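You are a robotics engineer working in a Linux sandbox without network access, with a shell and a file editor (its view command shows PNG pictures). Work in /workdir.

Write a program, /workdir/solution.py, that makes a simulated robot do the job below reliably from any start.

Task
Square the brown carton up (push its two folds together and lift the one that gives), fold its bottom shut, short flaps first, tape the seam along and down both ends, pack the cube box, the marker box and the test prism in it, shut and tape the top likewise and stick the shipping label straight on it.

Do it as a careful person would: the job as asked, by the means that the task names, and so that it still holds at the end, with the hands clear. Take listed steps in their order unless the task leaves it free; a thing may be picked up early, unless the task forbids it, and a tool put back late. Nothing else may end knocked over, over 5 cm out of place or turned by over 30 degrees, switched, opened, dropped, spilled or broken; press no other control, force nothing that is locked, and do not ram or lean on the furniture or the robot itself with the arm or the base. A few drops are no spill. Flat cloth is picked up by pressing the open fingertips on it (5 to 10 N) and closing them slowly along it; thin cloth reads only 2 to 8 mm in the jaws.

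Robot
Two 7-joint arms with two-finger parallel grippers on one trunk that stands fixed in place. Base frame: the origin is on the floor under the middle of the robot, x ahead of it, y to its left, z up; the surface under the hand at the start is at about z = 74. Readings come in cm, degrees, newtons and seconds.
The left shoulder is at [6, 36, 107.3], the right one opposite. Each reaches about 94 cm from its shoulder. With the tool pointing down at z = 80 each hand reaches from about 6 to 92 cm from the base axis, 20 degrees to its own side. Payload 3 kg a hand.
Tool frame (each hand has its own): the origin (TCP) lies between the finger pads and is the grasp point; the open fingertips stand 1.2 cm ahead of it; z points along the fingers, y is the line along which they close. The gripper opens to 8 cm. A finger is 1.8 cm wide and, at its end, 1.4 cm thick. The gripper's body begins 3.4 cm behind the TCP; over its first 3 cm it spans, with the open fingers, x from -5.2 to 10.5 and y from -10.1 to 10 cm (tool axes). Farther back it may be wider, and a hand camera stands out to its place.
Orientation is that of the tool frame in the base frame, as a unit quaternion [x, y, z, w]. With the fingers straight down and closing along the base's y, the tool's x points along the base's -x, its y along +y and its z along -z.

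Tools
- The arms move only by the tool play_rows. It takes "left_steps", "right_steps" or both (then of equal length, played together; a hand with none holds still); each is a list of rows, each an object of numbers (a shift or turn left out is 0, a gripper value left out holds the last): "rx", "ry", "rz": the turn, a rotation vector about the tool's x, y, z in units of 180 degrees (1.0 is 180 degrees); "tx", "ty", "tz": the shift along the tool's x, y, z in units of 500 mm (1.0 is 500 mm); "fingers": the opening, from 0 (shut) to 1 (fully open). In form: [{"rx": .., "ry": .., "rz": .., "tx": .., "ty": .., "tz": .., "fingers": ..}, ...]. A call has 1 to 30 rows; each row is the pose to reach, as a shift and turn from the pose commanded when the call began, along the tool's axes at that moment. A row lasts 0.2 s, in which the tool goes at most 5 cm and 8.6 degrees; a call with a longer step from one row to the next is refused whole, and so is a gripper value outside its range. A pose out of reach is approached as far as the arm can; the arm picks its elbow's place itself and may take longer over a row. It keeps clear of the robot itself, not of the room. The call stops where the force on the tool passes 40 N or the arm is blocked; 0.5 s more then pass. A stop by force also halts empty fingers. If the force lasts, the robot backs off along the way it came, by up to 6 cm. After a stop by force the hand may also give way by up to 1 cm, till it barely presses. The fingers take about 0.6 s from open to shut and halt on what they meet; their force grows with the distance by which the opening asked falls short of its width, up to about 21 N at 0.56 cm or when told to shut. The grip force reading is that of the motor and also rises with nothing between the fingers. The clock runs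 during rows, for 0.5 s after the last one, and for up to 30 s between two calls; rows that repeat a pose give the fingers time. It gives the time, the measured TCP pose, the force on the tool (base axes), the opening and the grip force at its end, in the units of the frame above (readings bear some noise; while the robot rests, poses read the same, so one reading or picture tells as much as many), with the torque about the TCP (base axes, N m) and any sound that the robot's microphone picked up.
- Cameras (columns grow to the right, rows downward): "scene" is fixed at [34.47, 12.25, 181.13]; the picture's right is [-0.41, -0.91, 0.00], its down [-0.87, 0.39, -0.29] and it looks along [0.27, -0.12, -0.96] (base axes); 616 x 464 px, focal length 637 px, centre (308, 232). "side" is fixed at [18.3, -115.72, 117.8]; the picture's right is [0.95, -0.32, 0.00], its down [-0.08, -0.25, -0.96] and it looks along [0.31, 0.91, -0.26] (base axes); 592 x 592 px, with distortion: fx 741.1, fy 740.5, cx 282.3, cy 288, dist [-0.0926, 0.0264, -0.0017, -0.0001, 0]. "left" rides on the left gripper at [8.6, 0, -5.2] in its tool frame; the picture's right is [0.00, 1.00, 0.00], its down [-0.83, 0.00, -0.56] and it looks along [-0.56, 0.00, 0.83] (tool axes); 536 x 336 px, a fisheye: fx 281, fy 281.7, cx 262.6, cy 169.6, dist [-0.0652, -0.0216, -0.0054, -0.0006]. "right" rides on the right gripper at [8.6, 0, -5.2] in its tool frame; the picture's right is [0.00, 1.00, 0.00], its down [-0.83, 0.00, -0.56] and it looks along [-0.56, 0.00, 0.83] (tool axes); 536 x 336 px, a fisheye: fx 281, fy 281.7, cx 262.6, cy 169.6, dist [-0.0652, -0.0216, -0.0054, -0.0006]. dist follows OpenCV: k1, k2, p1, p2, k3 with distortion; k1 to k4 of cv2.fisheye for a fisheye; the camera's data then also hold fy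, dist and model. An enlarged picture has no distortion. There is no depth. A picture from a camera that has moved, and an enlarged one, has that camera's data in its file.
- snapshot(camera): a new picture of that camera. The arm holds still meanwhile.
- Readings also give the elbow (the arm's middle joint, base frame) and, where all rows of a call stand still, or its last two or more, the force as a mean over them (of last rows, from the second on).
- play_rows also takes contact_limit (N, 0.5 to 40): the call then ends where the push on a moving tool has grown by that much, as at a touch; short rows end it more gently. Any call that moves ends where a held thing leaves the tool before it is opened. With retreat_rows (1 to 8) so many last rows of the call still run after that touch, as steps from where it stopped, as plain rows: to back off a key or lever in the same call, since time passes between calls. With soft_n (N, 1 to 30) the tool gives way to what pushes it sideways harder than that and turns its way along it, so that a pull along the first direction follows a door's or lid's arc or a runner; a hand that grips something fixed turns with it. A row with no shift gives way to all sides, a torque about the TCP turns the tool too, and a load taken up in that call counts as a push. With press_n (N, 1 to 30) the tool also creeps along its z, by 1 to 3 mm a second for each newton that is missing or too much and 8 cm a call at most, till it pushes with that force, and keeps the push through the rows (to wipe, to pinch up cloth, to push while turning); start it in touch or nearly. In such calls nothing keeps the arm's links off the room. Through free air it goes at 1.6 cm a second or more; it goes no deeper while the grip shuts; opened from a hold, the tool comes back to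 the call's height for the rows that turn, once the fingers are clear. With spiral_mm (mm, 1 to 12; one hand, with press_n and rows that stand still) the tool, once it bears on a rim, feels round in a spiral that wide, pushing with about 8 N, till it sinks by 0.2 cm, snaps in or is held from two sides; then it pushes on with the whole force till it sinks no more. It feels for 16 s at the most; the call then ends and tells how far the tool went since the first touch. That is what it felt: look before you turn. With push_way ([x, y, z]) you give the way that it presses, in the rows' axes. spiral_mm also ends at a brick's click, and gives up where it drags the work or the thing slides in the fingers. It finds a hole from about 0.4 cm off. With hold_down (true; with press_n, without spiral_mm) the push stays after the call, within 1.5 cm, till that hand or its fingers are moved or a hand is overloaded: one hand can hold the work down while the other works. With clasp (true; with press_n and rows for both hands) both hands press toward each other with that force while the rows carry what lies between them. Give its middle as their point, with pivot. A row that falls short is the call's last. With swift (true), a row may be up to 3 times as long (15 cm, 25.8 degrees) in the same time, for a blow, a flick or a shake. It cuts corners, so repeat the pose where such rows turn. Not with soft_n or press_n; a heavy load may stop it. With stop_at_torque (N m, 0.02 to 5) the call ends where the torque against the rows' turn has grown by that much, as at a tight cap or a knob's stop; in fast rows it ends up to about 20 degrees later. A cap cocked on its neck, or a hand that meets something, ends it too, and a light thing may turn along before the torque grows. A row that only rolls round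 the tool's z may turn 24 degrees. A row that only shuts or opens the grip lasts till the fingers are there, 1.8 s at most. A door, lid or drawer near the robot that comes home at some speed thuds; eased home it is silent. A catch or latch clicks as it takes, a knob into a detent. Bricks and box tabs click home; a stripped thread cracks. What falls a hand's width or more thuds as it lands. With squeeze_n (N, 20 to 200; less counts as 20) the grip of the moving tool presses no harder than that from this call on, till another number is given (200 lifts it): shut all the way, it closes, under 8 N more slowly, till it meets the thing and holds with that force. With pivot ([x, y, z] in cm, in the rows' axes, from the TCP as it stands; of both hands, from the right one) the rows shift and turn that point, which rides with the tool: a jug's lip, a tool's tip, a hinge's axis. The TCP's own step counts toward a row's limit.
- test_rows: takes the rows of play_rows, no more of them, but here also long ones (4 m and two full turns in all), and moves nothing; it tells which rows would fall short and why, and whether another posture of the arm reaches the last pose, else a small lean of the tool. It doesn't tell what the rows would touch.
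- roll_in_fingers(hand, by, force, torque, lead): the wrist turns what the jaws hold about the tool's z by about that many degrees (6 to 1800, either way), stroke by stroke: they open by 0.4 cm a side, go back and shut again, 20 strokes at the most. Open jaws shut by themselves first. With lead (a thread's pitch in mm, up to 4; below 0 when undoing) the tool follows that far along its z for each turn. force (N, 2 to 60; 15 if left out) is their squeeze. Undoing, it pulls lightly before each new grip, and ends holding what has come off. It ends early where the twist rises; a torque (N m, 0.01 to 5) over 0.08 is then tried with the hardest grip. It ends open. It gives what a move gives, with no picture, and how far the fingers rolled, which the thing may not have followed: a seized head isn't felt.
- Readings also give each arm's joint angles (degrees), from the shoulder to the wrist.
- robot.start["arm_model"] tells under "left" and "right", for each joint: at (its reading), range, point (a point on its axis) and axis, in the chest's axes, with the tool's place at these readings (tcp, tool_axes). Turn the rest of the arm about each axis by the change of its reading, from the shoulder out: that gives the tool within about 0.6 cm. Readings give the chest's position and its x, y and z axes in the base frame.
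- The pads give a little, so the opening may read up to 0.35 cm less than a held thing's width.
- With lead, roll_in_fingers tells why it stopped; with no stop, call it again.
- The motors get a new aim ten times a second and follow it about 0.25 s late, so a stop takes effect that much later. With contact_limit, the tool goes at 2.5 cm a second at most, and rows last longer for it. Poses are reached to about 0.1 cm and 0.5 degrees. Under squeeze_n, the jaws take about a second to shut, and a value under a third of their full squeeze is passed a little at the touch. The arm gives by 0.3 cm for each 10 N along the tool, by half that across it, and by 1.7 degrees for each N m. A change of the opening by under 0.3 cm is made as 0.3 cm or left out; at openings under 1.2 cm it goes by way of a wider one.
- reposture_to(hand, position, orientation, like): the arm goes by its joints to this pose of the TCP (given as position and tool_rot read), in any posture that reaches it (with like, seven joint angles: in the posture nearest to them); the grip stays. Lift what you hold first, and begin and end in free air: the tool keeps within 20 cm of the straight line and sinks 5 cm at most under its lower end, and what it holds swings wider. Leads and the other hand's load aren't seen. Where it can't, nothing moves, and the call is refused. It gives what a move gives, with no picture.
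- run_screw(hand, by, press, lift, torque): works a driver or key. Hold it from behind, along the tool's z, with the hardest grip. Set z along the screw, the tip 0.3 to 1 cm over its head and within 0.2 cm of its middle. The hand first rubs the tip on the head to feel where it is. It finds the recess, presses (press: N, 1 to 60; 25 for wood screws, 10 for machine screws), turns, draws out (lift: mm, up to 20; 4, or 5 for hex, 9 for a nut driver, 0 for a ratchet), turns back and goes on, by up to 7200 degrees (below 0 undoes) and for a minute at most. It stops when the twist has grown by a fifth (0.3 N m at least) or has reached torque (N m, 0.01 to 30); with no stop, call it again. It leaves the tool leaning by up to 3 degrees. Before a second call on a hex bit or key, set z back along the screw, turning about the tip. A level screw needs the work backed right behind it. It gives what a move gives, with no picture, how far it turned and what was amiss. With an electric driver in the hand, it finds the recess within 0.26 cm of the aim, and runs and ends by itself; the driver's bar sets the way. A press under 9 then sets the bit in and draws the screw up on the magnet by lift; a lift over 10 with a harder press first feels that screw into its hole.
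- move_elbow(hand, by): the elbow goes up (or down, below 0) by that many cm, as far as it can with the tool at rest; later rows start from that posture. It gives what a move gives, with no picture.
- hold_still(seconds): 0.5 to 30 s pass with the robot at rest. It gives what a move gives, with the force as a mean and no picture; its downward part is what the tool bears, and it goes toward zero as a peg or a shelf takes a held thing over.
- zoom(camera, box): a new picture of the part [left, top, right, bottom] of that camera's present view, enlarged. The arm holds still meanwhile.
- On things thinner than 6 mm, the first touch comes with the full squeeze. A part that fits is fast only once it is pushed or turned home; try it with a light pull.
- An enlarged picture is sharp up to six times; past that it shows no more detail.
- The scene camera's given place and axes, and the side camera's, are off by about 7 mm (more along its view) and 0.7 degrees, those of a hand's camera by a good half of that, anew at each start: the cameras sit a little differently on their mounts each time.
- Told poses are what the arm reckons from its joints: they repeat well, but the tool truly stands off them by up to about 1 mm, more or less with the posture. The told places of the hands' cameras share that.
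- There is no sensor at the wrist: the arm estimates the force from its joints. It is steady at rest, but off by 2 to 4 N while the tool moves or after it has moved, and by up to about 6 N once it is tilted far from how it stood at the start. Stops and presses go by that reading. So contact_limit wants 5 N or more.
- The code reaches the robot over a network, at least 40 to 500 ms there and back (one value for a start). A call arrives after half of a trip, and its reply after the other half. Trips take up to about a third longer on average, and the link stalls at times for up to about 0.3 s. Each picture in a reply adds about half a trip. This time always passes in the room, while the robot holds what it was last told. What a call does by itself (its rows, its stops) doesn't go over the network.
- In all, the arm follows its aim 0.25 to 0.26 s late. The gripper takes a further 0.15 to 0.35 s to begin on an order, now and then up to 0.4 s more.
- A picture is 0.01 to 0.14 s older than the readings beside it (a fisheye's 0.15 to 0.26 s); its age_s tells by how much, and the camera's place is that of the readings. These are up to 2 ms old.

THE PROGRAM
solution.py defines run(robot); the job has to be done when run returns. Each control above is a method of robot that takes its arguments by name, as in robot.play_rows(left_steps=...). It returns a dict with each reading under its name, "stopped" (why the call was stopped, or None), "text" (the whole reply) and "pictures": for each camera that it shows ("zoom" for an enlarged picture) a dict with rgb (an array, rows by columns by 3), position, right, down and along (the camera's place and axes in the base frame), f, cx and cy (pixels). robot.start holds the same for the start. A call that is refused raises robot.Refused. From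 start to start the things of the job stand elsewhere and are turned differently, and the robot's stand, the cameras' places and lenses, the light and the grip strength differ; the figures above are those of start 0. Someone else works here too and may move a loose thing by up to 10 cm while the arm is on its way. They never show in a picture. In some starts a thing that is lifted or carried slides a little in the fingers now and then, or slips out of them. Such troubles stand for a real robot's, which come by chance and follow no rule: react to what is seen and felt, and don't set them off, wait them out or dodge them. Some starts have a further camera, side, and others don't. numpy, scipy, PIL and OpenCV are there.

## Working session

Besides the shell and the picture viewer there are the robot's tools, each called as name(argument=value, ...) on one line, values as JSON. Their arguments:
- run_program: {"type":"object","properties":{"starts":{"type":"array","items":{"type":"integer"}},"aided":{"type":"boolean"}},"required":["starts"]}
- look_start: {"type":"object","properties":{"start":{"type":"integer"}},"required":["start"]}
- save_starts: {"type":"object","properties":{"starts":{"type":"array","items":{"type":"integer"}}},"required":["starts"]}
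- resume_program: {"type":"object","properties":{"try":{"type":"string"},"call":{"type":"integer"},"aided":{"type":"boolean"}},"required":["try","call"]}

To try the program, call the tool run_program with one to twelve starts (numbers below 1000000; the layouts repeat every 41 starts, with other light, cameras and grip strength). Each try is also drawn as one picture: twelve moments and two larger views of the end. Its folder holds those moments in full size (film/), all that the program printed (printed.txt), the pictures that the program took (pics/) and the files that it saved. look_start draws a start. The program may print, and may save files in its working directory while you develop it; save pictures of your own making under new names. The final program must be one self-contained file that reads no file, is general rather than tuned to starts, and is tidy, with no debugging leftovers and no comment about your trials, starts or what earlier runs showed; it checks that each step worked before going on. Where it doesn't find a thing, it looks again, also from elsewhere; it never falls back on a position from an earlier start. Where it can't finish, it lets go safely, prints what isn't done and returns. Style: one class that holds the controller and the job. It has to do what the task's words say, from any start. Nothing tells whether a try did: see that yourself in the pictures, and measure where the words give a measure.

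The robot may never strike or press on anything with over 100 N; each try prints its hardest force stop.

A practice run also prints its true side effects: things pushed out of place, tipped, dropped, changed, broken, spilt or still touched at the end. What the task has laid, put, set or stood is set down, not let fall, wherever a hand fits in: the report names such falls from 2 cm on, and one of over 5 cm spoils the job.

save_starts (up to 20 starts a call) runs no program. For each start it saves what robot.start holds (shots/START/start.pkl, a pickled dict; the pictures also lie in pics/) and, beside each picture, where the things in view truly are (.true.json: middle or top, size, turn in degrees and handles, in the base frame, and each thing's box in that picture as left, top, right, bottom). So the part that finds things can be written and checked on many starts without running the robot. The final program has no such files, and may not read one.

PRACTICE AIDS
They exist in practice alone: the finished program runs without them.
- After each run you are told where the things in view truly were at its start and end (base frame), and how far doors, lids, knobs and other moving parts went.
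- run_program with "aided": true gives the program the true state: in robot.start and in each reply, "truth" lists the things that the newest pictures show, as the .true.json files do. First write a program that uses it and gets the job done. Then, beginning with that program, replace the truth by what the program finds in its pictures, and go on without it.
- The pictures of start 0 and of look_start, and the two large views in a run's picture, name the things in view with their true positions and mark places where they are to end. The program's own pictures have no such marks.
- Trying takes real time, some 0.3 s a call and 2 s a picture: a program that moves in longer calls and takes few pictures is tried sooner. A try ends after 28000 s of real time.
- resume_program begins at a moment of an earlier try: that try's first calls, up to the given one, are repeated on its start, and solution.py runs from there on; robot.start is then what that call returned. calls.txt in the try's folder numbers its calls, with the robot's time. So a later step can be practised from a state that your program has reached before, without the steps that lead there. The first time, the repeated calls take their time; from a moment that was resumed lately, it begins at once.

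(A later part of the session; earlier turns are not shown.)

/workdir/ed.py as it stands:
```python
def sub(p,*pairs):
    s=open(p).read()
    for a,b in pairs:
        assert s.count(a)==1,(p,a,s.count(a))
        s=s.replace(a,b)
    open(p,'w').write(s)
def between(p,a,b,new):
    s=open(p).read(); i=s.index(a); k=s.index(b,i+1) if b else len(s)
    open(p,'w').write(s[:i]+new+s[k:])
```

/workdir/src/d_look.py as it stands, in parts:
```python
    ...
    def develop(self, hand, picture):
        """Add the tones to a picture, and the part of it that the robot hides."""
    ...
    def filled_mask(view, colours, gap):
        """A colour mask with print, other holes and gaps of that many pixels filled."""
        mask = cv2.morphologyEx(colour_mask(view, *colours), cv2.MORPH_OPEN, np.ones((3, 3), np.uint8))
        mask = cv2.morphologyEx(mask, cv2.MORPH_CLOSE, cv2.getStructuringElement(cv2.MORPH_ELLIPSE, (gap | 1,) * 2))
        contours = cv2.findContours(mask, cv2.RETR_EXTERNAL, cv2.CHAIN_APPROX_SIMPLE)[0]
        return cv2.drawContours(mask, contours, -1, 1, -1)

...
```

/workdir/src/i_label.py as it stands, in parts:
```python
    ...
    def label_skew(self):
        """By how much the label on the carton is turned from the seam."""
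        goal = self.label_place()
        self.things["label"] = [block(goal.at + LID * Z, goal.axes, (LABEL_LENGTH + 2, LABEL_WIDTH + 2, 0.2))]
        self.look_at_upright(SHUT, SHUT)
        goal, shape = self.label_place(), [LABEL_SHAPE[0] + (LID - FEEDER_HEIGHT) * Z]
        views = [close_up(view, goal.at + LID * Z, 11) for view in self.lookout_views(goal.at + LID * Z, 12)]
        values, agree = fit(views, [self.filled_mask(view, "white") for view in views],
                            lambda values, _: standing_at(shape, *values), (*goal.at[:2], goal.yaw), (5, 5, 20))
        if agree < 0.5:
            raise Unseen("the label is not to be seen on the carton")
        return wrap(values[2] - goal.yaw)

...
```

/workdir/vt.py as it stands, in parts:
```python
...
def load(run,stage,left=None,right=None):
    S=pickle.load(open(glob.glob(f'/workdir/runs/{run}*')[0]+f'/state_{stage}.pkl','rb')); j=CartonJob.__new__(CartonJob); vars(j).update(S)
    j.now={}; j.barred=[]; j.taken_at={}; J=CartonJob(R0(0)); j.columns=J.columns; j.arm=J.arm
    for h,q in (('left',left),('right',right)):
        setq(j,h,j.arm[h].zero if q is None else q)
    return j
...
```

```bash
cd /workdir; cat src/g_tape.py
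```

```text
    # ------------------------------------------------------------ the tape gun

    @staticmethod
    def at_gun(gun):
        """The tool's pose when it holds the gun that lies at that place."""
        return gun.at + GUN_LEVEL * Z + gun.axes @ GUN_GRIP[0], gun.axes @ GUN_GRIP[1]

    def over_gun(self, gun):
        return shifted(self.at_gun(gun), 9 * Z)

    def look_at_gun(self):
        """The gun's place, if it lies right side up near where it was."""
        above = self.at_gun(self.gun)
        self.prepare({"right": [shifted(above, 22 * Z), shifted(above, 10 * Z), above]})
        self.wait(0.5)
        gun = self.find_gun([self.picture("right")])
        if gun and gun.score > 0.7 and np.linalg.norm(gun.at - self.gun.at) < 14:
            self.note_gun(gun)
            return gun
        return None

    def grasp_gun(self, then):
        """Take the lying gun by its handle; gives the list of moves that suits best, of those from then(gun)."""
        grasp, choices = self.at_gun(self.gun), then(self.gun)
        down = [(*shifted(grasp, 12 * Z), 5.5), (*grasp, 5.5)]
        self.carry("right", None, gun_balls(GUN_GRIP))
        try:
            best = self.prepare(*(joined({"right": down}, *moves) for moves in choices))
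        finally:
            self.carry("right")
        self.move(step=2, right=down)
        self.grip(right=0)
        if abs(self.opening("right") - 2.15) > 0.4:
            raise Stopped("the tape gun is not in the hand")
        return choices[best]

    def release_gun(self, gun):
        self.carry("right")
        self.grip(right=5.5)
        self.note_gun(gun)
        self.try_move(step=2.5, rest=0, right=[shifted(self.aim["right"], 9 * Z)])

    def gun_place(self):
        """Where the gun waits: at the table's right end, nose toward the robot, so that it only has to be tipped up."""
        return place(min(self.near_edge + 26, 75), max(self.right_end + 15, -58), -165)

    def slide_gun(self, goal):
        """Slide the gun to the goal; it is turned, about its roll, at the end of its way that is farther right."""
        def then(gun):
            ends = [each.at + each.axes @ GUN_BALANCE for each in (gun, goal)]
            pivot, least = min(ends, key=lambda end: end[1]), wrap(goal.yaw - gun.yaw)
            turns = [gun.yaw + np.linspace(0, by, 13) for by in (least, least - 360 * np.sign(least)) if abs(by) < 270]
            ways = [[place(*(pivot - turn(Z, yaw) @ GUN_BALANCE)[:2], yaw) for yaw in yaws] + [goal] for yaws in turns]
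            return [[{"right": [self.at_gun(spot) for spot in way]}, {"right": [self.over_gun(goal)]}] for way in ways]

        slide, _ = self.grasp_gun(then)
        self.move(step=2, swing=5, **slide)
        self.release_gun(goal)

    def search_gun(self):
        """Look all over the table for the gun; gives the middle of its handle, the way to its nose, and the views."""
        x = self.near_edge + 12
        views = self.lookout_views()
        for hand, y in (("right", -55), ("right", -35), ("left", 20), ("right", -10)):
            views += self.views_from_above(hand, [vec(x, y, TABLE + 40)])
            found = self.find_handle(views)
            if found:
                break
        else:
            raise RuntimeError("the tape gun is not to be seen on the table")
        above = vec(*found[0][:2], max(found[0][2] + 24, TABLE + 32))
        close = self.views_from_above("right", [above + by for by in ((-6, -13, 0), (-22, 0, 0), (-6, 13, 0))])
        return (*(self.find_handle(views + close) or found), close)

    def lay_down_hanging_gun(self, left, on_edge):
        """Lay the gun, which hangs by its butt, on free table, with the tool's y to its left (1) or right (-1).

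        A gun that was taken on its edge comes down on its roll, and is then rolled over to the right.
        """
        middle, start = vec(min(self.near_edge + 19, 66), self.right_end + 21, TABLE), self.aim["right"]

        def path(yaw, length=28.0):
            way, side = turn(Z, yaw)[:, 0], turn(Z, yaw)[:, 1]
            axes = frame(leaning(-way, 0 if on_edge else 25), y=left * side)
            nose = middle + 14 * way + 6 * on_edge * side
            line = np.linspace(start[0] * (1, 1, 0) + TABLE * Z, nose, 12)
            clear = next((h for h in (3, 10, 23)
                          if min(distance_to(line + Z * (h + 6), box).min() for box in self.boxes()) > 6), 31)
            top, end = Z * max(TABLE + 29 + clear, start[0][2]), 8.1 if on_edge else GUN_LEVEL
            arc = [(nose - way * length * cos(a) + Z * (end + (length - end) * sin(a)), axes)
                   for a in range(90, -1, -6)]
            rim = nose - way * length - 2.7 * side
            arc += [(rim + turn(way, a) @ (arc[-1][0] - rim), turn(way, a) @ axes) for a in (14, 28, 42)] * on_edge
            return [start, (start[0] * (1, 1, 0) + top, start[1]), (nose * (1, 1, 0) + top, axes),
                    (nose + 32 * Z, axes), *arc]

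        def lying(yaw):
            return place(*(middle - turn(Z, yaw) @ GUN_BALANCE)[:2], yaw)

        yaw = min(range(0, 360, 45), key=lambda yaw: self.plan({"right": 0}, right=path(yaw))[0]
                  + self.plan(right=[self.at_gun(lying(yaw))])[0]
                  + min(hand_gap(path(yaw), self.boxes()) - 2, 0) ** 2 * 10)
        self.move(step=2.5, right=path(yaw)[1:4])
        self.try_move(step=0.3, rest=0, options={"contact_limit": 7}, right=path(yaw, 22)[4:5])
        self.move(step=1.5, swing=5, right=path(yaw, self.pose("right")[0][2] - TABLE)[5:])
        self.carry("right")
        self.grip(right=7)
        self.withdraw(step=1, right=-6 * self.aim["right"][1][:, 2])
        self.release_gun(lying(yaw))

    def fetch_gun(self):
        """Lift the fallen gun by its butt, and lay it right side up on the right of the table."""
        self.things.pop("tape gun", None)
        middle, along, views = self.search_gun()
        way, butt, lying = unit(along * (1, 1, 0)), middle - 4 * along, self.find_gun(views)
        butt[2] = max(butt[2], TABLE + 2)
        self.things["tape gun"] = [block(middle + 16 * along, frame(along, x=Z), (10, 16, 19))]
        ways = [[(butt - 10 * axes[:, 2] + 8 * Z, axes, 7.5), (butt - 5 * axes[:, 2], axes, 7.5), (butt, axes, 7.5),
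                 (butt + 5 * way + 29 * Z, frame(leaning(-way, lean / 2), x=axes[:, 0]))]
                for lean in (20, 0, -20) for axes in (frame(leaning(-way, lean), x=camera * way) for camera in (1, -1))]
        room = [min(hand_gap(poses[:3], self.boxes()), 1) for poses in ways]
        ways = [poses for poses, gap in zip(ways, room) if gap > max(room) - 1]
        poses = ways[self.prepare(*({"right": poses} for poses in ways))]
        self.move(step=2, right=poses[:2])
        self.try_move(step=0.5, options={"contact_limit": 10}, right=poses[2:3])
        self.grip(right=0)
        if not 1.7 < self.opening("right") < 4:
            raise Stopped("the tape gun is not in the hand")
        on_edge = self.opening("right") > 2.7
        left = np.sign(poses[2][1][:, 1] @ np.cross(Z, way)) * (1 if on_edge or lying and lying.score > 0.7 else -1)
        self.carry("right", "tape gun", [((0, 0, z), 5) for z in (10, 17, 24)])
        self.move(step=1.5, right=poses[3:])
        self.lay_down_hanging_gun(left, on_edge)

    def bring_gun_to(self, goal):
        for _ in range(8):
            gun = self.look_at_gun()
            if gun is None:
                self.attempt(self.fetch_gun)
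            elif np.linalg.norm(gun.at - goal.at) > 2.5 or abs(wrap(gun.yaw - goal.yaw)) > 12:
                self.attempt(self.slide_gun, goal)
            else:
                return
            if self.held["right"]:
                self.attempt(self.lay_down_hanging_gun, 1, False)
        raise RuntimeError("the tape gun could not be moved")

    def raising(self, gun):
        """The tool's poses that stand the lying gun on its nose, which slides on the table toward the carton."""
        nose = vec(ROLLER[0] + 1.1, ROLLER[1], -GUN_LEVEL)
        start, poses = gun.at + gun.axes @ (*nose[:2], 0), []
        spot = self.carton.at + 22 * self.carton.u + GUN_LEVEL * self.carton.v
        for share in np.linspace(0, 1, 17):
            pitch = share ** 2
            axes = turn(Z, gun.yaw + wrap(self.carton.yaw - 90 - gun.yaw) * share) @ turn(Y, 90 * pitch)
            at = start + (spot - start) * share + Z * (0.1 * (share > 0) + 3 * max(0, pitch - 0.6))
            poses.append((at + axes @ (GUN_GRIP[0] - nose), axes @ GUN_GRIP[1]))
        return poses

    def take_gun(self):
        """Hold the long flaps shut with the left hand, and tip the gun up with the right."""
        parts = self.taping_parts()
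        self.grasp_gun(lambda gun: [[parts["close"], {"right": self.raising(gun)}, *list(parts.values())[1:]]])
        self.move(step=0.8, **parts["close"])
        self.move(step=0.4, **parts["hold"])
        if self.force("left")[2] > 21:
            raise Stopped("the long flaps do not close")
        self.carry("right", "tape gun", gun_balls(GUN_GRIP))
        self.move(step=2, swing=5, rest=0, right=self.raising(self.gun))

    def lay_gun_down(self):
        goal = self.gun_place()
        way = self.raising(goal)[::-1]
        way.insert(0, shifted(way[0], Z * (hinge_height(self.lower) + 3)))
        self.swing_elbow("right", {"right": way})
        if self.plan({"right": 0}, right=[self.aim["right"], *way])[0] > 60:
            self.prepare({"right": way})
        self.move(step=3, rest=0, right=way[:2])
        self.move(step=2, swing=5, right=way[2:])
        self.release_gun(goal)

    def roller_at(self, along, height, tilt):
        """The tool's pose with the roller that far along the seam and over the top; tilt leans the handle forward."""
        way = -self.carton.u
        x, y = -Z * cos(tilt) - way * sin(tilt), Z * sin(tilt) - way * cos(tilt)
        axes = np.column_stack([x, y, np.cross(x, y)])
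        roller = self.hinge() + way * along + Z * (CARD + height)
        return roller + axes @ (GUN_GRIP[0] - ROLLER), axes @ GUN_GRIP[1]

    def straddle(self, along, height, opening):
        """The left fingertips over both long flaps, that far along the seam."""
        way = -self.carton.u
        return self.hinge() + way * along + Z * (CARD + height + TIP), frame(leaning(way, 5), x=way), opening

    def taping_parts(self, sink=0.0, firm=0.0):
        """The moves of a pass of tape, by name.

        `sink` is how much lower than reckoned the roller meets the top, `firm` how much deeper it aims into the card.
        """
        r, edge = ROLLER_RADIUS, LENGTH / 2 + CARD
        wall, top, first, second = edge + r, r - 0.4 - firm / 3, -edge - r + 0.9 + firm, edge + r - 1.15 - firm

        def gun(*points):
            return {"right": [self.roller_at(along, height - sink, tilt) for along, height, tilt in points]}

        def hold(*points):
            return {"left": [self.straddle(*point) for point in points]}

        def aside(height, out):
            u, v = self.carton.u, self.carton.v
            axes = turn(v, -45) @ frame(leaning(v, 36), x=v)
            corner = axes @ (0.9, 1.4 * np.sign(-axes[2, 1]), TIP)
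            return self.hinge() - 8 * u + v * (7 + out) + Z * (CARD + height) - corner, axes, 0

        return {
            "close": hold((9.3, 10, 8), (9.3, 5, 8), (9.3, 2, 7.5), (9.3, 0.3, 5)),
            "hold": hold((9.3, -0.8, 5)),
            "come": gun((-wall - 3, -5.8, -30), (-wall - 1.2, -5.8, -47)),
            "first end": gun((first, -5.8, -47), (first, -0.5, -47), (-wall + 0.7, r + 0.6, -47)),
            "over": gun((-wall + 1, r + 0.7, -3), (-10.4, r + 0.7, -3)),
            "touch": gun((-10.4, r - 1.2, -3)),
            "set in": gun((-10.4, top, -3), (-7.5, top, -3)),
            "first half": gun((-7.5, top, -3), (0.5, top, -3)),
            "change": {"left": [self.straddle(10.5, 3, 5), shifted(self.straddle(15, 5, 0), 10 * self.carton.v),
                                aside(4, 4), aside(1, 0)]},
            "steady": {"left": [aside(-1.05, 0)]},
            "second half": gun((0.5, top, -3), (10, top, -3)),
            "round": gun((11, r - 0.3, 3),
                         *((edge + (r - 0.5) * sin(a), (r - 0.5) * cos(a), a * 76 / 90) for a in (30, 60, 90))),
            "second end": gun((second, -0.5, 76), (second, -5.3, 76)),
            "cut": gun((wall - 0.6, -5, 60), (wall - 0.6, -4.5, 42), (wall - 0.3, -4.5, 34)),
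            "leave": gun((wall + 3, -4, 34), (wall + 6, 5, 20)),
            "let go": {"left": [aside(4, 3), aside(12, 6)]},
            "back": gun((0, 5, 0), (-22, 5, 0)),
        }

    def roll_on(self, name, sink, back):
        """Lay a stretch of tape; unless the tape is heard to run, go back by those moves and press harder."""
        for firm in (0, 0.5, 1):
            self.sounds.clear()
            self.move(step=0.55, swing=4, **self.taping_parts(sink, firm)[name])
            if "rip" in self.sounds:
                return
            self.move(step=1, swing=4,
                      right=[self.roller_at(along, height - sink, tilt) for along, height, tilt in back])
        raise Stopped(f"the tape does not take on the {name}")

    def lay_tape(self):
        """One pass: up the first end, along the seam and down the other end, where the tape is cut."""
        parts, wall, clear = self.taping_parts(), LENGTH / 2 + CARD + ROLLER_RADIUS + 1, ROLLER_RADIUS + 0.5
        moves = list(parts.values())

        def play(*moves):
            for name, step in moves:
                self.move(step=step, swing=4, **parts[name])

        def press_lacking():
            return np.clip((8.5 - self.force("right")[2] + weight) * GIVE, -0.15, 0.3)

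        self.swing_elbow("right", *moves[2:5])
        play(("come", 2))
        self.roll_on("first end", 0, [(-wall, clear, -47), (-wall, -5.8, -47)])
        play(("over", 0.6))
        self.swing_elbow("right", *moves[5:])
        weight = self.force("right")[2]
        self.try_move(step=0.12, rest=0, options={"contact_limit": 7}, **parts["touch"])
        sink = self.roller_at(-10.4, ROLLER_RADIUS - 0.2, -3)[0][2] - self.pose("right")[0][2]
        parts = self.taping_parts(sink)
        play(("hold", 0.4), ("set in", 0.55))
        sink += press_lacking()
        self.roll_on("first half", sink, [(0.5, clear, -3), (-7.5, clear, -3)])
        sink += press_lacking()
        parts = self.taping_parts(sink)
        play(("change", 2), ("steady", 0.4))
        self.roll_on("second half", sink, [(10, clear, -3), (0.5, clear, -3)])
        play(("round", 0.6))
        self.roll_on("second end", sink, [(wall, -5.3, 76), (wall, 0, 76)])
        play(("cut", 0.5), ("leave", 1.5), ("let go", 3), ("back", 3))

    def turn_seam_to(self, yaw):
        for _ in range(3):
            if abs(yaw - self.carton.yaw) < 4:
                return
            self.attempt(self.swivel, yaw)
            self.look_at_upright(self.lower, self.carton.flaps)

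    def face_gun_arm(self):
        """Turn the seam across the right arm's reach, which is the only way that the arm can follow it."""
        self.turn_seam_to(heading(self.carton.at - self.arm["right"].point[1]) - 96)

    def bare_stretches(self):
        """How many spots along the seam and down its ends look like the bare card beside them."""
        carton, top, bare = self.carton, self.hinge() + CARD * Z, 0
        for hand, end in zip(HANDS, (-1, 1)):
            out = end * carton.u
            self.prepare(*({hand: [(top + 13 * side + 17 * Z, frame(leaning(side, 5), x=side))]}
                           for side in (turn(Z, by) @ out for by in (0, -15, 15))))
            self.grip(**{hand: 8})
            view = self.picture(hand)
            spots = [top + out * along for along in np.arange(0, 10.5, 2)]
            spots += [top + out * (LENGTH / 2 + CARD) - Z * down for down in (1.3, 3.3)]
            pixels = project(view, np.array([[spot + carton.v * v for v in (-0.8, 0, 0.8, -6, -5, 5, 6)]
                                             for spot in spots]))
            red, blue, light = (np.median(tone[:, 3:], axis=1) - np.median(tone[:, :3], axis=1)
                                for tone in (sample(tone, pixels) for tone in view.tones))
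            bare += np.sum(np.hypot(red - blue, light) < 0.08)
        return bare

    def tape(self):
        """Tape the seam and look the tape over; a pass that leaves a gap is followed by another."""
        for _ in range(5):
            self.face_gun_arm()
            if min(self.carton.flaps[::2]) < 36:
                self.turn_seam_to(STATION_YAW)
                self.fold_long_flaps()
                self.face_gun_arm()
            self.bring_gun_to(self.gun_place())
            laid = self.attempt(self.take_gun) and self.attempt(self.lay_tape)
            if not (self.held["right"] and self.attempt(self.lay_gun_down)):
                if self.held["right"]:
                    self.attempt(self.lay_gun_down)
                self.bring_gun_to(self.gun_place())
            if min(self.look_at_upright(self.lower, SHUT, FOLDED).flaps[::2]) > 80 and self.bare_stretches() <= laid:
                return
        raise RuntimeError("the tape does not cover the seam and its ends")
```

```bash
cd /workdir; python - <<'E'
from ed import *
sub('src/i_label.py',('self.filled_mask(view, "white")','self.filled_mask(view, ("white",), 1)'))
E
cat > lint.py <<'E'
"""static check: arity of calls, unknown names and attributes, unused definitions"""
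import ast,glob,inspect,builtins,re
src=''.join(open(f).read() for f in sorted(glob.glob('/workdir/src/*.py'))); G={}; exec(compile(src,'job','exec'),G); C=G['CartonJob']; tree=ast.parse(src)
stored={n.attr for n in ast.walk(tree) if isinstance(n,ast.Attribute) and isinstance(n.ctx,ast.Store)}
def isself(n): return isinstance(n,ast.Attribute) and isinstance(n.value,ast.Name) and n.value.id=='self'
def check(f,method,args,kw,line):
    if any(isinstance(a,ast.Starred) for a in args) or any(k.arg is None for k in kw): return
    try: inspect.signature(f).bind(*[0]*(len(args)+method),**{k.arg:0 for k in kw})
    except TypeError as e: print('ARITY',line,f.__name__,e)
def meth(name): return getattr(C,name),not isinstance(inspect.getattr_static(C,name),staticmethod)
for top in [n for n in tree.body if isinstance(n,ast.FunctionDef)]+[m for n in tree.body if isinstance(n,ast.ClassDef) for m in n.body if isinstance(m,ast.FunctionDef)]:
    local={n.id for n in ast.walk(top) if isinstance(n,ast.Name) and isinstance(n.ctx,ast.Store)}|{n.arg for n in ast.walk(top) if isinstance(n,ast.arg)}|{n.name for n in ast.walk(top) if isinstance(n,(ast.FunctionDef,ast.ExceptHandler)) and n is not top}
    loaded={n.id for n in ast.walk(top) if isinstance(n,ast.Name) and isinstance(n.ctx,ast.Load)}
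    for name in local-loaded-{'_','self',None}: print('UNUSED LOCAL',top.name,name)
    for name in loaded-local-set(G)-set(dir(builtins)): print('UNKNOWN',top.name,name)
    for n in ast.walk(top):
        if isself(n) and not hasattr(C,n.attr) and n.attr not in stored: print('NO ATTR',n.lineno,n.attr)
        if isinstance(n,ast.Call):
            if isself(n.func) and hasattr(C,n.func.attr):
                check(*meth(n.func.attr),n.args,n.keywords,n.lineno)
                if n.func.attr in('attempt','seen') and isself(n.args[0]): check(*meth(n.args[0].attr),n.args[1:],n.keywords,n.lineno)
            elif isinstance(n.func,ast.Name) and n.func.id not in local and inspect.isfunction(G.get(n.func.id)): check(G[n.func.id],0,n.args,n.keywords,n.lineno)
for name in [k for k in list(G)+list(vars(C)) if not k.startswith('__')]:
    if len(re.findall(r'\b'+name+r'\b',src))<2: print('UNUSED',name)
print('lint done',len(src.splitlines()),'lines, longest',max(map(len,src.splitlines())))
E
python lint.py
cat > x8.py <<'E'
from vt import *
for d in sorted(glob.glob('runs/081*')):
    j=load(d[5:],'failed'); S=[s for s in pickle.load(open(d+'/views.pkl','rb')) if s[1]=='label'][-2:]; V=[]
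    for n,st,h,p,now,T,*_ in S: j.now=now; V.append(j.develop(h,p))
    j.look_at_upright=lambda *a:None; j.lookout_views=lambda *a:V
    print(d[5:],'%.1f'%j.label_skew(),end='; ')
E
OMP_NUM_THREADS=1 python x8.py
```

```text
UNUSED LOCAL drag_item width
lint done 2315 lines, longest 120
081_start41 -0.2; 081_start45 -0.6; 081_start57 -0.1; 081_start61 -1.2; 081_start62 -0.3; 081_start64 -0.8; 081_start66 -0.4; 081_start67 -0.6; 081_start68 -0.3; 081_start69 0.0; 081_start70 -0.3; 081_start72 -1.2; 
```

```bash
cd /workdir; f=runs/081_start41/log.txt; short(){ sed -e 's/ q\[[^]]*\]//g' -e 's/; the commanded pose.*//' | cut -c1-230; }; awk '/^16[89] |^17[0-9] /,/^19[0-9] /' $f | grep -av "## plan" | head -16 | short; echo ....; awk '/== long2/{f=1} f' $f | grep -av "## plan" | awk '/^47[0-9] /{g=1} g' | head -62 | short
```

```text
168 play t459 l[57.8 -0.5 94. ] F[ 2.1 -3.4 16.2] g0.00 r[ 46.2   7.2 104.8] F[-2.1 -0.3 -1.2] g2.20 !None ['heard: snap']
169 play t459 l[57.8 -0.5 94. ] F[ 2.2 -3.3 16.1] g0.00 r[ 46.3   7.2 104.8] F[-2.1 -0.2 -1.2] g2.20
170 play t462 l[57.8 -0.5 94. ] F[ 2.2 -3.1 16.1] g0.00 r[ 45.5   9.  115.5] F[-1.6 -0.8 -1.5] g2.20
171 play t464 l[ 63.2   1.9 106.5] F[ 0.8 -2.8  1.5] g0.00 r[ 45.5   9.  115.5] F[-1.6 -0.5 -1.5] g2.20
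172 play t469 l[ 63.2   1.9 106.6] F[ 2.2 -2.7  1.1] g0.00 r[ 64.6 -34.2 115.5] F[-1.7 -0.4 -1.5] g2.20
173 move t470 l[ 63.2   2.  106.6] F[ 0.4 -1.2  1.6] g0.00 r[ 64.6 -34.1 115.5] F[-3.4 -0.2 -2.2] g2.20
## !! 174 the tape gun slipped out of the hand: stopped in row 6 (right hand): the held thing left the tool
## STOPPED 174 in lay_gun_down: the tape gun slipped out of the hand
175 play t473 l[ 63.2   2.  106.6] F[ 1.3 -0.5  1.4] g0.00 r[ 64.6 -34.1 104.9] F[-2.3 -0.1  2.3] g2.48
176 play t475 l[ 63.2   2.  106.6] F[ 1.3 -0.4  1.4] g2.48 r[ 64.6 -34.1 104.9] F[-2.3 -0.1  2.3] g2.48
177 repo t477 l[ 63.2   2.  106.6] F[ 2.1 -1.9  1.8] g2.48 r[ 68.6 -53.   98.3] F[ 0.  -1.2  0.7] g2.48
178 repo t479 l[ 63.2   2.  106.6] F[ 2.3 -2.1  1.3] g2.48 r[ 55.4 -57.6  99.2] F[ 0.1 -0.7  1.1] g2.48
179 hold t480 l[ 63.2   2.  106.6] F[ 2.1 -2.1  1.4] g2.48 r[ 55.3 -57.7  99.2] F[ 0.1 -0.3  1.1] g2.48
181 repo t483 l[ 50.    2.7 105.4] F[ 1.  -2.5  0.3] g2.48 r[ 55.3 -57.6  99.2] F[-0.5 -0.3  1.6] g2.48
182 repo t485 l[ 39.7  10.  115.1] F[-0.1 -0.8  0.4] g2.48 r[ 55.3 -57.6  99.2] F[-0.2 -0.3  1.4] g2.48
183 repo t487 l[ 39.7  10.  115. ] F[ 1.1 -0.9  0. ] g2.48 r[ 51.5 -47.9  94.5] F[ 1.  -2.2  1.3] g2.48
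....
470 hold t1154 l[ 39.7  10.  115. ] F[-0.4  0.1 -1.1] g7.96 r[ 55.5 -57.7  99.2] F[-1.6 -0.2  1.4] g7.99
472 repo t1158 l[49.  -6.4 96. ] F[ 0.5 -0.5  1. ] g7.96 r[ 55.5 -57.7  99.2] F[0.  0.2 1.7] g7.99
473 repo t1160 l[49.  -6.3 96. ] F[-0.6 -0.2  0.1] g7.96 r[ 58.7 -43.8  97.9] F[ 1.1 -2.1 -0.6] g7.99
474 repo t1162 l[49.  -6.4 96. ] F[0.  0.  0.1] g7.96 r[ 71.6 -62.2 122.5] F[-0.3 -0.9  1.4] g7.99
475 repo t1163 l[49.  -6.4 96. ] F[-1.   0.2  0.8] g7.96 r[ 64.3 -62.5  98.1] F[-0.4 -1.8  0.5] g7.99
476 repo t1165 l[49.  -6.4 96. ] F[-0.1 -0.6  0.6] g7.96 r[ 55.4 -57.7  89.2] F[ 0.  -0.4 -0.1] g7.99
## costs [21]
477 play t1167 l[49.  -6.4 96. ] F[ 0.8 -0.1  0.8] g7.96 r[ 55.5 -57.6  77.3] F[ 0.5 -0.1  1.2] g5.51
478 play t1169 l[49.  -6.4 96. ] F[ 0.7 -0.   0.7] g7.96 r[ 55.5 -57.6  77.3] F[0.5 0.1 1.6] g2.20
479 play t1173 l[49.1 -6.5 86.6] F[-0.7  0.9  8.2] g4.93 r[ 55.5 -57.6  77.3] F[0.2 0.3 1.7] g2.20
480 play t1175 l[49.1 -6.5 85.7] F[-2.7  1.6 13.2] g4.90 r[ 55.4 -57.6  77.3] F[0.6 0.2 1.4] g2.20
481 play t1182 l[49.1 -6.5 85.7] F[-0.7  0.5 13.4] g4.93 r[ 61.8 -40.6  94.3] F[-2.1 -0.4 -1.9] g2.20
482 play t1183 l[49.1 -6.5 85.7] F[-0.6  1.3 13.7] g4.93 r[ 58.5 -39.8  94.9] F[-2.2  0.  -1.4] g2.20
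483 play t1187 l[49.1 -6.5 85.7] F[-0.7  0.7 13.3] g4.93 r[ 59.7 -43.9  89.1] F[-1.7 -0.5 -2.7] g2.20
484 play t1192 l[49.1 -6.4 85.7] F[-3.2  2.3 13.8] g4.93 r[ 59.2 -42.1  96.8] F[-2.2  0.6 -2.2] g2.20 !None ['heard: rip, snap, rip, rip']
485 play t1198 l[49.1 -6.4 85.7] F[-2.9  2.2 13.7] g4.93 r[ 55.6 -29.7 105.1] F[-2.2  0.2 -2.4] g2.20 !None ['heard: rip']
486 play t1200 l[49.1 -6.4 85.7] F[-1.1  0.2  2.9] g4.97 r[ 55.5 -29.6 104.7] F[-2.9  0.9 -1.5] g2.20 !stopped in row 7 (right hand): the force on the tool changed by as much as was asked
487 play t1202 l[49.1 -6.4 85.7] F[-3.5  2.3 11.8] g4.97 r[ 55.5 -29.6 104.7] F[-2.8  0.8 -2.1] g2.20
488 play t1204 l[49.1 -6.4 85.7] F[-3.1  2.5 11.9] g4.97 r[ 54.7 -26.9 104.7] F[-1.3 -0.5  5.8] g2.20 !None ['heard: rip']
489 play t1209 l[49.1 -6.4 85.7] F[-2.9  2.5 11.8] g4.97 r[ 52.4 -19.2 104.7] F[-2.  -0.7  8.3] g2.20 !None ['heard: rip, rip, rip']
490 play t1216 l[59.2 -3.1 90.8] F[ 1.  -1.   0.5] g0.00 r[ 52.4 -19.2 104.7] F[-1.4 -0.7  9.8] g2.20
491 play t1219 l[56.  -5.7 87.8] F[ 0.9 -2.3  1.2] g0.00 r[ 52.4 -19.2 104.7] F[-2.2 -0.2  9.7] g2.20
492 play t1221 l[56.1 -5.7 86.2] F[-0.8  0.2 14.4] g0.00 r[ 52.4 -19.2 104.7] F[-2.1 -0.   9.1] g2.20
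493 play t1226 l[56.1 -5.7 86.2] F[-0.3  0.3 14.1] g0.00 r[ 49.8 -10.2 104.8] F[-1.7 -2.   6.4] g2.20 !None ['heard: rip, rip, rip']
494 play t1233 l[56.1 -5.8 86.2] F[ 0.8 -2.8 13.6] g0.00 r[ 44.9   6.1 101.4] F[-4.   6.5  5.1] g2.20
495 play t1238 l[56.2 -5.9 86.2] F[ 3.5 -4.3 12.1] g0.00 r[43.1 12.7 93.1] F[-3.7  5.9  1.7] g2.20
496 play t1241 l[56.2 -5.9 86.2] F[ 4.  -4.6 12.5] g0.00 r[43.4 11.8 87.7] F[-2.8  0.8 -0.6] g2.34
497 play t1244 l[56.2 -5.9 86.2] F[ 2.7 -3.4 12.2] g0.00 r[42.8 13.9 93. ] F[-2.6 -0.5 -1.5] g2.34
498 play t1248 l[56.2 -5.9 86.2] F[ 1.9 -3.5 12.4] g0.00 r[43.5 11.4 87.7] F[-2.5  0.1 -0.4] g2.34
499 play t1250 l[56.2 -5.9 86.2] F[ 1.9 -3.9 12.3] g0.00 r[42.8 13.9 93. ] F[-1.4 -0.8 -2. ] g2.34
500 play t1254 l[56.2 -5.9 86.2] F[ 1.8 -3.8 12.5] g0.00 r[43.6 10.9 87.7] F[-3.1  1.5 -2.1] g2.34
501 play t1258 l[56.2 -5.8 86.2] F[ 2.2 -2.8 12.7] g0.00 r[42.8 13.9 93. ] F[-2.9 -0.4 -1.6] g2.34
## STOPPED 501 in lay_tape: the tape does not take on the second end
502 play t1262 l[56.2 -5.8 86.2] F[ 2.2 -3.1 12.9] g0.00 r[ 39.8  14.4 111.7] F[-1.1 -0.3 -1.6] g2.30 !None ['heard: snap']
503 play t1264 l[56.2 -6.1 87. ] F[ 2.9 -6.6 11. ] g2.30 r[ 39.8  14.4 111.7] F[-1.1 -0.1 -1.7] g2.30
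504 play t1268 l[ 57.2  -3.6 100.9] F[ 1.8 -1.6 -0.6] g2.48 r[ 39.8  14.4 111.7] F[-1.2  0.7 -1.9] g2.30
505 play t1273 l[ 57.2  -3.6 100.9] F[ 1.5 -2.3  0.3] g2.48 r[ 58.5 -40.   94.7] F[-3.6  1.4 -1.4] g2.20
506 play t1279 l[ 57.2  -3.6 100.9] F[ 1.8 -2.3  1.2] g2.48 r[ 61.8 -51.5  80.1] F[-1.7 -1.2  3.6] g1.01 !stopped in row 27 (right hand): the force on the tool passed its limit at 40 N (the readings are from after the stop)
## ! 506 stopped in row 27 (right hand): the force on the tool passed its limit at 40 N (the readin 
## STOPPED 506 in lay_gun_down: a move was stopped (stopped in row 27 (right hand): the force on the tool passed its limit at 40 N (the readings are from after the stop); the command
507 play t1285 l[ 57.2  -3.6 100.9] F[ 2.5 -2.   0.9] g2.48 r[ 62.5 -51.3 111.9] F[-0.5 -1.5  2.1] g1.01
508 play t1286 l[ 58.5  -1.5 102.6] F[ 1.  -2.9  0.5] g2.48 r[ 62.5 -51.3 111.9] F[-0.6 -1.1  2.4] g1.01
509 move t1288 l[ 58.5  -1.5 102.6] F[ 0.1 -2.7  0.6] g2.48 r[ 62.5 -51.3 111.9] F[ 1.  -1.3  1.8] g1.01
510 play t1292 l[ 58.5  -1.5 102.6] F[ 1.  -3.4  1.6] g2.48 r[ 58.5 -39.8  94.8] F[-1.  -0.3  1.2] g1.01
511 play t1299 l[ 58.4  -1.5 102.7] F[ 0.9 -1.6  0.2] g2.48 r[ 59.9 -53.6  80.1] F[ 0.6 -0.7  4.1] g1.01 !stopped in row 30 (right hand): the force on the tool passed its limit at 45 N (the readings are from after the stop)
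## ! 511 stopped in row 30 (right hand): the force on the tool passed its limit at 45 N (the readin 
## STOPPED 511 in lay_gun_down: a move was stopped (stopped in row 30 (right hand): the force on the tool passed its limit at 45 N (the readings are from after the stop); the command
512 play t1304 l[ 58.4  -1.5 102.6] F[ 0.6 -2.7  1.2] g2.48 r[ 60.9 -53.4 112. ] F[ 0.2 -0.1  1.7] g1.01
513 repo t1306 l[ 58.4  -1.5 102.6] F[ 0.4 -2.7  0.8] g2.48 r[ 55.5 -57.7  99.2] F[-0.3 -0.5  0.6] g1.01
514 hold t1307 l[ 58.4  -1.5 102.6] F[ 0.2 -2.8  0.2] g2.48 r[ 55.5 -57.7  99.2] F[-0.3 -0.8  0.9] g1.01
516 repo t1309 l[ 58.5  -1.5 102.6] F[ 0.6 -2.   0.3] g2.48 r[ 57.6 -54.8  89.2] F[ 0.1 -0.4  0.7] g1.01
517 play t1311 l[ 58.5  -1.5 102.6] F[ 1.1 -2.2  1.2] g2.48 r[ 57.7 -54.9  77.2] F[ 0.7 -1.3  2.4] g5.47
518 play t1313 l[ 58.5  -1.5 102.6] F[ 1.2 -2.2  1.3] g2.48 r[ 57.7 -54.9  77.2] F[ 0.5 -1.4  2.9] g2.20
519 play t1317 l[ 58.4  -1.5 102.6] F[ 0.  -1.2  0.4] g2.48 r[ 55.5 -57.7  77.2] F[ 0.4 -1.9  2.3] g2.20
520 play t1319 l[ 58.5  -1.5 102.6] F[ 0.  -1.4  0.3] g2.48 r[ 55.6 -57.6  77.2] F[ 0.2 -0.9  2.3] g5.47
521 play t1320 l[ 58.5  -1.5 102.6] F[ 0.6 -2.8 -0.3] g2.48 r[ 55.5 -57.6  86.2] F[-1.3 -0.7  0.4] g5.47
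522 repo t1321 l[ 58.5  -1.5 102.6] F[ 0.3 -1.8  1.3] g2.48 r[ 55.6 -57.6  99.2] F[-0.6 -0.3 -0.2] g5.47
523 hold t1322 l[ 58.5  -1.5 102.6] F[ 0.2 -1.7  1.3] g2.48 r[ 55.6 -57.6  99.2] F[-0.8 -0.5 -0.1] g5.47
525 repo t1325 l[51.6 -1.3 98.5] F[ 1.1 -2.1  0.4] g2.48 r[ 55.6 -57.6  99.2] F[ 0.  -2.   0.8] g5.47
526 repo t1326 l[ 47.9   2.1 101.1] F[ 0.3 -1.3 -0.9] g2.48 r[ 55.6 -57.6  99.2] F[-0.8 -1.7  0.3] g5.47
527 repo t1329 l[ 39.7   9.9 115. ] F[ 1.8 -0.9  0.3] g2.48 r[ 55.6 -57.6  99.2] F[ 0.6 -1.9 -0.1] g5.47
528 repo t1330 l[ 39.7   9.9 115. ] F[ 0.6 -0.3  0.3] g2.48 r[ 51.7 -47.2  94. ] F[ 0.6 -1.2  2.1] g5.47
```

```bash
cd /workdir; short(){ sed -e 's/ q\[[^]]*\]//g' -e 's/; the commanded pose.*//' -e 's/ r\[[^]]*\] F\[[^]]*\] g[0-9.]*//' | cut -c1-190; }; for s in 081_start57 081_start70 081_start41 080_start46 081_start68; do echo "--- $s"; grep -av "## plan\|repo \|hold " runs/$s/log.txt | grep -a -B5 -A4 "STOPPED.*take_item: \(the marker box is\|a move\)" | short; done
```

```text
--- 081_start57
## item marker box [61.  40.6] y80 s0.93 true ([61.1, 40.5, 75.7], 80.0)
264 play t649 l[61.  40.6 81.6] F[ 0.2 -0.3 -1.2] g7.60
265 play t652 l[61.  40.7 76.5] F[ 1.1  0.3 -1.3] g7.60
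266 play t653 l[61.  40.7 76.5] F[ 0.9  0.3 -1.4] g0.00
267 play t655 l[61.  40.7 76.5] F[ 0.9  0.3 -1.4] g8.00
## STOPPED 267 in take_item: the marker box is not in the hand
268 play t657 l[61.  40.7 76.5] F[ 0.9  0.3 -1.4] g8.00
269 play t662 l[ 61.2  41.7 101. ] F[ 0.4 -1.  -1.3] g8.00
## item marker box [57.7 33. ] y81 s0.95 true ([57.8, 32.9, 75.7], 81.0)
## item marker box [57.6 32.9] y81 s0.93 true ([57.8, 32.9, 75.7], 81.0)
--- 081_start70
## item marker box [60.  20.9] y100 s0.93 true ([59.9, 20.8, 75.7], -80.0)
274 play t699 l[59.9 20.8 81.5] F[0.9 0.2 1.2] g7.60
275 play t702 l[60.  20.8 76.6] F[ 2.2 -1.   1.7] g7.60
276 play t704 l[60.  20.8 76.6] F[ 2.2 -1.   1.8] g0.00
277 play t706 l[60.  20.8 76.6] F[ 2.2 -1.   1.8] g7.98
## STOPPED 277 in take_item: the marker box is not in the hand
278 play t708 l[60.  20.8 76.6] F[ 2.2 -1.   1.8] g7.98
279 play t712 l[ 60.1  19.9 101. ] F[ 0.4 -0.4 -0.4] g7.98
## item marker box [51.8 16.7] y102 s0.90 true ([51.8, 16.7, 75.7], -75.0)
## item marker box [51.8 16.7] y104 s0.93 true ([51.8, 16.7, 75.7], -75.0)
--- 081_start41
## item marker box [50.5 18.3] y108 s0.97 true ([50.5, 18.3, 75.7], 108.0)
327 play t791 l[50.4 18.4 81.6] F[ 0.8 -1.   3.9] g7.56
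328 play t794 l[50.4 18.3 76.6] F[-0.1 -1.   2. ] g7.56
329 play t796 l[50.4 18.4 76.6] F[-0.1 -0.4  1.9] g0.00
330 play t798 l[50.4 18.4 76.6] F[-0.1 -0.4  2. ] g7.99
## STOPPED 330 in take_item: the marker box is not in the hand
331 play t803 l[ 50.1  19.4 101. ] F[ 1.2 -0.4  0.7] g7.99
## item marker box [51.2  8.9] y109 s0.96 true ([51.2, 8.9, 75.7], 108.0)
## item marker box [51.4  9.1] y108 s0.95 true ([51.2, 8.9, 75.7], 108.0)
343 play t822 l[51.4  9.  79.7] F[-0.2 -1.1  1.4] g0.00
--- 080_start46
## item marker box [62.3 37.3] y114 s0.94 true ([62.2, 37.2, 75.7], -66.0)
302 play t713 l[62.3 37.4 81.6] F[-1.   2.4 -1. ] g7.59
303 play t716 l[62.3 37.4 76.5] F[-0.9  2.1  1.4] g7.59
304 play t718 l[62.3 37.4 76.6] F[-1.   2.   1.7] g0.00
305 play t720 l[62.3 37.4 76.6] F[-1.   2.   1.7] g8.00
## STOPPED 305 in take_item: the marker box is not in the hand
306 play t722 l[62.3 37.4 76.6] F[-1.   2.   1.7] g8.00
307 play t726 l[ 62.7  36.4 101. ] F[ 0.1  2.5 -2.6] g8.00
## item marker box [72.2 37.3] y117 s0.92 true ([72.0, 37.2, 75.7], -64.0)
## item marker box [72.1 37.5] y115 s0.94 true ([72.0, 37.2, 75.7], -64.0)
--- 081_start68
302 play t701 l[ 56.1 -12.6 107. ] F[-1.8  0.1  1. ] g7.99
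## in carton True cube[-8.1 -0.2  2.2] y89 t0 mark[-9.7 28.8  1.7] y-30 t0 test[-24.6  22.2   1.8] y65 t0
## item marker box [69.  17.3] y109 s0.94 true ([68.8, 17.2, 75.7], -71.0)
309 play t711 l[69.  17.2 81.6] F[-3.8  2.6 -1.6] g7.59
310 play t713 l[69.1 17.2 78.8] F[-3.3  2.3  1.5] g7.59 !stopped in row 8 (left hand): the force on the tool changed by as much as was asked
## STOPPED 310 in take_item: a move was stopped (stopped in row 8 (left hand): the force on the tool changed by as much as was asked
311 play t715 l[69.  17.3 78.9] F[-2.8  0.9  1.8] g7.59
312 play t719 l[ 69.3  16.3 101. ] F[-3.6  3.2 -3.4] g7.59
## item marker box [62.9 19.1] y112 s0.93 true ([62.7, 19.1, 75.7], -67.0)
## item marker box [62.9 19.2] y113 s0.94 true ([62.7, 19.1, 75.7], -67.0)
```

```bash
cd /workdir; short(){ sed -e 's/ q\[[^]]*\]//g' -e 's/; the commanded pose.*//' | cut -c1-200; }; f=runs/081_start69/log.txt; grep -av "## plan\|repo \|hold " $f | grep -a -B6 -A8 "STOPPED 257" | sed 's/ r\[[^]]*\] F\[[^]]*\] g[0-9.]*//' | short; grep -a "in carton" $f; grep -av "## plan\|repo \|hold " $f | grep -a -B19 -A1 "STOPPED 429" | short; grep -a "## saw\|## bare" $f | tail -9 | cut -c1-170
```

```text
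## item cube box [72.   2.2] y100 s0.95 true ([72.3, 2.4, 75.5], -80.0)
250 play t617 l[72.   2.1 81.3] F[ 3.4  1.2 -2.1] g7.99
251 play t620 l[72.   2.2 76.2] F[ 3.4  1.  -0.6] g7.99
252 play t622 l[72.   2.2 76.2] F[ 2.9  1.2 -0.1] g5.33
253 play t624 l[72.   2.1 90.3] F[ 4.4  0.7 -1.6] g5.33
257 play t637 l[ 53.7 -13.3  88.3] F[ 1.7 -0.2  1.4] g5.33 !stopped in row 28 (left hand): the force on the tool changed by as much as was asked
## STOPPED 257 in stow_item: a move was stopped (stopped in row 28 (left hand): the force on the tool changed by as much as was asked
258 play t638 l[ 53.7 -13.3  88.4] F[2.1 0.5 1.4] g5.33
259 play t642 l[ 54.4 -12.7 100.9] F[ 3.7  0.6 -1.6] g5.33
## saw [ 52.7 -19. ] y-38.8 o91.9 f[-37.  -0. -47.   1.] s0.73 | C[57.6, -12.7, 79.2] y-39 t90 I[52.5, -19.1, 74.8] w[88.6] b-,-,90,- t-47,0,-44,1 
## costs [14]
271 play t664 l[ 52.2 -19.5  85. ] F[ 3.6 -0.5 -0.6] g5.33
272 play t668 l[ 50.6 -18.2  79.1] F[ 3.3 -1.6 -2.6] g5.33
273 play t670 l[ 50.6 -18.2  77.5] F[ 3.  -1.3 -2. ] g5.33
274 play t671 l[ 50.6 -18.2  77.6] F[ 2.5 -0.8 -1. ] g6.34
## in carton True cube[-7.6  0.5  2.2] y83 t0 mark[-20.3  21.8   1.7] y-81 t0 test[-36.7  34.9   1.8] y-65 t0
## in carton True cube[-7.7  0.5  2.2] y83 t0 mark[ 0.3 -0.6  2.4] y78 t0 test[-36.9  35.    1.8] y-65 t0
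## in carton True cube[-7.6  0.4  2.2] y83 t0 mark[ 0.3 -0.6  2.4] y78 t5 test[ 1.1 -1.3  5.9] y-11 t5
411 play t1000 l[ 49.  -10.6  85.8] F[-0.4  1.3 11.4] g4.90 r[ 56.1 -44.7  94.8] F[-0.8  0.2 -4.3] g2.21
412 move t1001 l[ 49.  -10.7  85.8] F[-0.6  3.1 12.1] g4.90 r[ 56.1 -44.6  94.7] F[ 1.5  1.6 -4.6] g2.21
413 play t1005 l[ 49.  -10.4  85.8] F[-1.6  7.6 10.8] g4.92 r[ 56.9 -49.1  89.8] F[ 0.9 -9.1 20.3] g2.33 !None ['heard: rip']
414 play t1010 l[ 49.1 -10.4  85.8] F[-0.1  7.2 11.7] g4.99 r[ 56.6 -47.   96.7] F[-0.2 -0.6 -4.5] g2.52
415 play t1013 l[ 49.1 -10.5  85.8] F[2.1 3.6 9.8] g4.99 r[ 56.8 -48.9  89.8] F[ 0.6 -6.9 16.4] g2.35
416 play t1018 l[ 49.1 -10.4  85.8] F[1.9 6.5 9.9] g4.99 r[ 56.5 -47.   96.7] F[-1.5 -0.4 -4.3] g2.50
417 play t1021 l[ 49.1 -10.5  85.8] F[2.3 5.8 9.6] g4.99 r[ 56.9 -48.6  89.1] F[ 0.8 -1.2 -1.8] g2.23
418 play t1026 l[ 49.1 -10.5  85.8] F[ 0.5  5.8 10.5] g4.99 r[ 56.6 -46.9  96.7] F[ 0.6  0.7 -5.6] g2.45 !None ['heard: rip']
419 play t1032 l[ 49.1 -10.5  85.8] F[ 0.7  5.2 10.4] g4.99 r[ 54.  -34.4 105. ] F[ 0.9 -2.2 -5.9] g2.23
420 move t1034 l[ 49.1 -10.5  85.8] F[ 0.7  5.3 10.3] g4.99 r[ 54.  -34.2 105. ] F[ 0.7 -0.3 -5.8] g2.28
421 play t1038 l[ 49.1 -10.5  85.8] F[ 0.9  5.  10.1] g4.99 r[ 53.9 -34.3 103.1] F[-0.5 -1.9 -4. ] g2.28
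422 play t1039 l[ 49.1 -10.5  85.8] F[ 0.8  4.9 10.3] g4.99 r[ 53.9 -34.3 103.1] F[-0.6 -1.8 -4.2] g2.28
423 play t1041 l[ 49.1 -10.5  85.8] F[ 0.7  5.  10.3] g4.99 r[ 53.4 -31.6 102.9] F[ 2.6 -4.  -5.5] g2.52 !None ['heard: snap, rip']
424 play t1046 l[ 49.1 -10.5  85.8] F[ 0.6  5.1 10.4] g4.99 r[ 51.8 -23.9 102.7] F[ 2.9 -7.  -4.1] g3.62
425 play t1048 l[ 49.1 -10.5  85.8] F[ 0.8  4.9 10.3] g4.99 r[ 53.3 -31.5 103.6] F[ 0.9 -0.  -6.7] g2.54
426 play t1053 l[ 49.1 -10.5  85.8] F[ 0.5  5.4 10.4] g4.99 r[ 51.8 -23.9 102.5] F[ 4.4 -6.2 -5.3] g3.62
427 play t1056 l[ 49.1 -10.5  85.8] F[ 0.8  5.2 10.2] g4.99 r[ 53.3 -31.5 103.6] F[-0.1 -1.2 -6.1] g2.54
428 play t1060 l[ 49.1 -10.5  85.8] F[ 0.5  5.4 10.3] g4.99 r[ 51.8 -23.9 102.4] F[ 4.4 -7.  -5.1] g3.58 !None ['heard: snap']
429 play t1063 l[ 49.1 -10.5  85.8] F[ 0.8  5.1 10.1] g4.99 r[ 53.3 -31.5 103.5] F[ 0.3  0.  -6.4] g2.52
## STOPPED 429 in lay_tape: the tape does not take on the first half
430 play t1066 l[ 49.1 -10.5  85.8] F[ 0.9  4.9 10.1] g4.99 r[ 50.6 -32.1 112. ] F[ 0.5  1.9 -5.3] g2.21
## saw [ 53.  -19.3] y-38.7 o92.0 f[-44.  -2. -48.   0.] s0.92 | C[57.9, -13.0, 79.2] y-38 t90 I[52.8, -19.4, 74.8] w[88.6] b-,-,90,- t-47,-2,-44,1 
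## saw [ 53.9 -19.5] y-41.2 o92.0 f[-44.  93. -46.   1.] s0.91 | C[59.1, -13.4, 79.2] y-41 t90 I[53.8, -19.6, 74.8] w[88.6] b-,-,90,- t-47,89,-44,1 
## saw [ 52.7 -19.1] y-41.8 o91.8 f[-44.  96. -47.  91.] s0.92 | C[57.9, -13.1, 79.2] y-41 t90 I[52.5, -19.2, 74.8] w[88.6] b-,-,90,- t-47,89,-44,84 
## saw [ 52.2 -19.8] y-42.4 o91.5 f[53. 91. 48. 89.] s0.95 | C[57.5, -13.9, 79.2] y-42 t90 I[52.0, -20.0, 74.8] w[88.8] b-,-,90,- t45,89,51,88 
## saw [ 50.9 -19.7] y-77.8 o91.8 f[53. 91. 40. 89.] s0.86 | C[59.0, -18.1, 79.2] y-77 t90 I[51.0, -19.9, 74.8] w[88.8] b-,90,90,- t40,89,51,88 
## saw [ 50.4 -18.2] y-77.6 o91.7 f[56. 88. 51. 92.] s0.90 | C[58.5, -16.5, 79.2] y-77 t90 I[50.5, -18.3, 74.8] w[88.8] b-,90,90,- t52,89,53,88 
## saw [ 50.6 -18.2] y-78.2 o91.7 f[89. 91. 98. 94.] s0.87 | C[58.7, -16.6, 79.2] y-78 t90 I[50.7, -18.2, 74.8] w[88.8] b-,90,90,- t90,90,90,90 
## bare 0
## saw [ 50.7 -18. ] y-77.9 o91.8 f[89. 90. 93. 91.] s0.84 | C[58.7, -16.4, 79.2] y-78 t90 I[50.7, -18.1, 74.8] w[88.8] b-,90,90,- t90,90,90,90 
```

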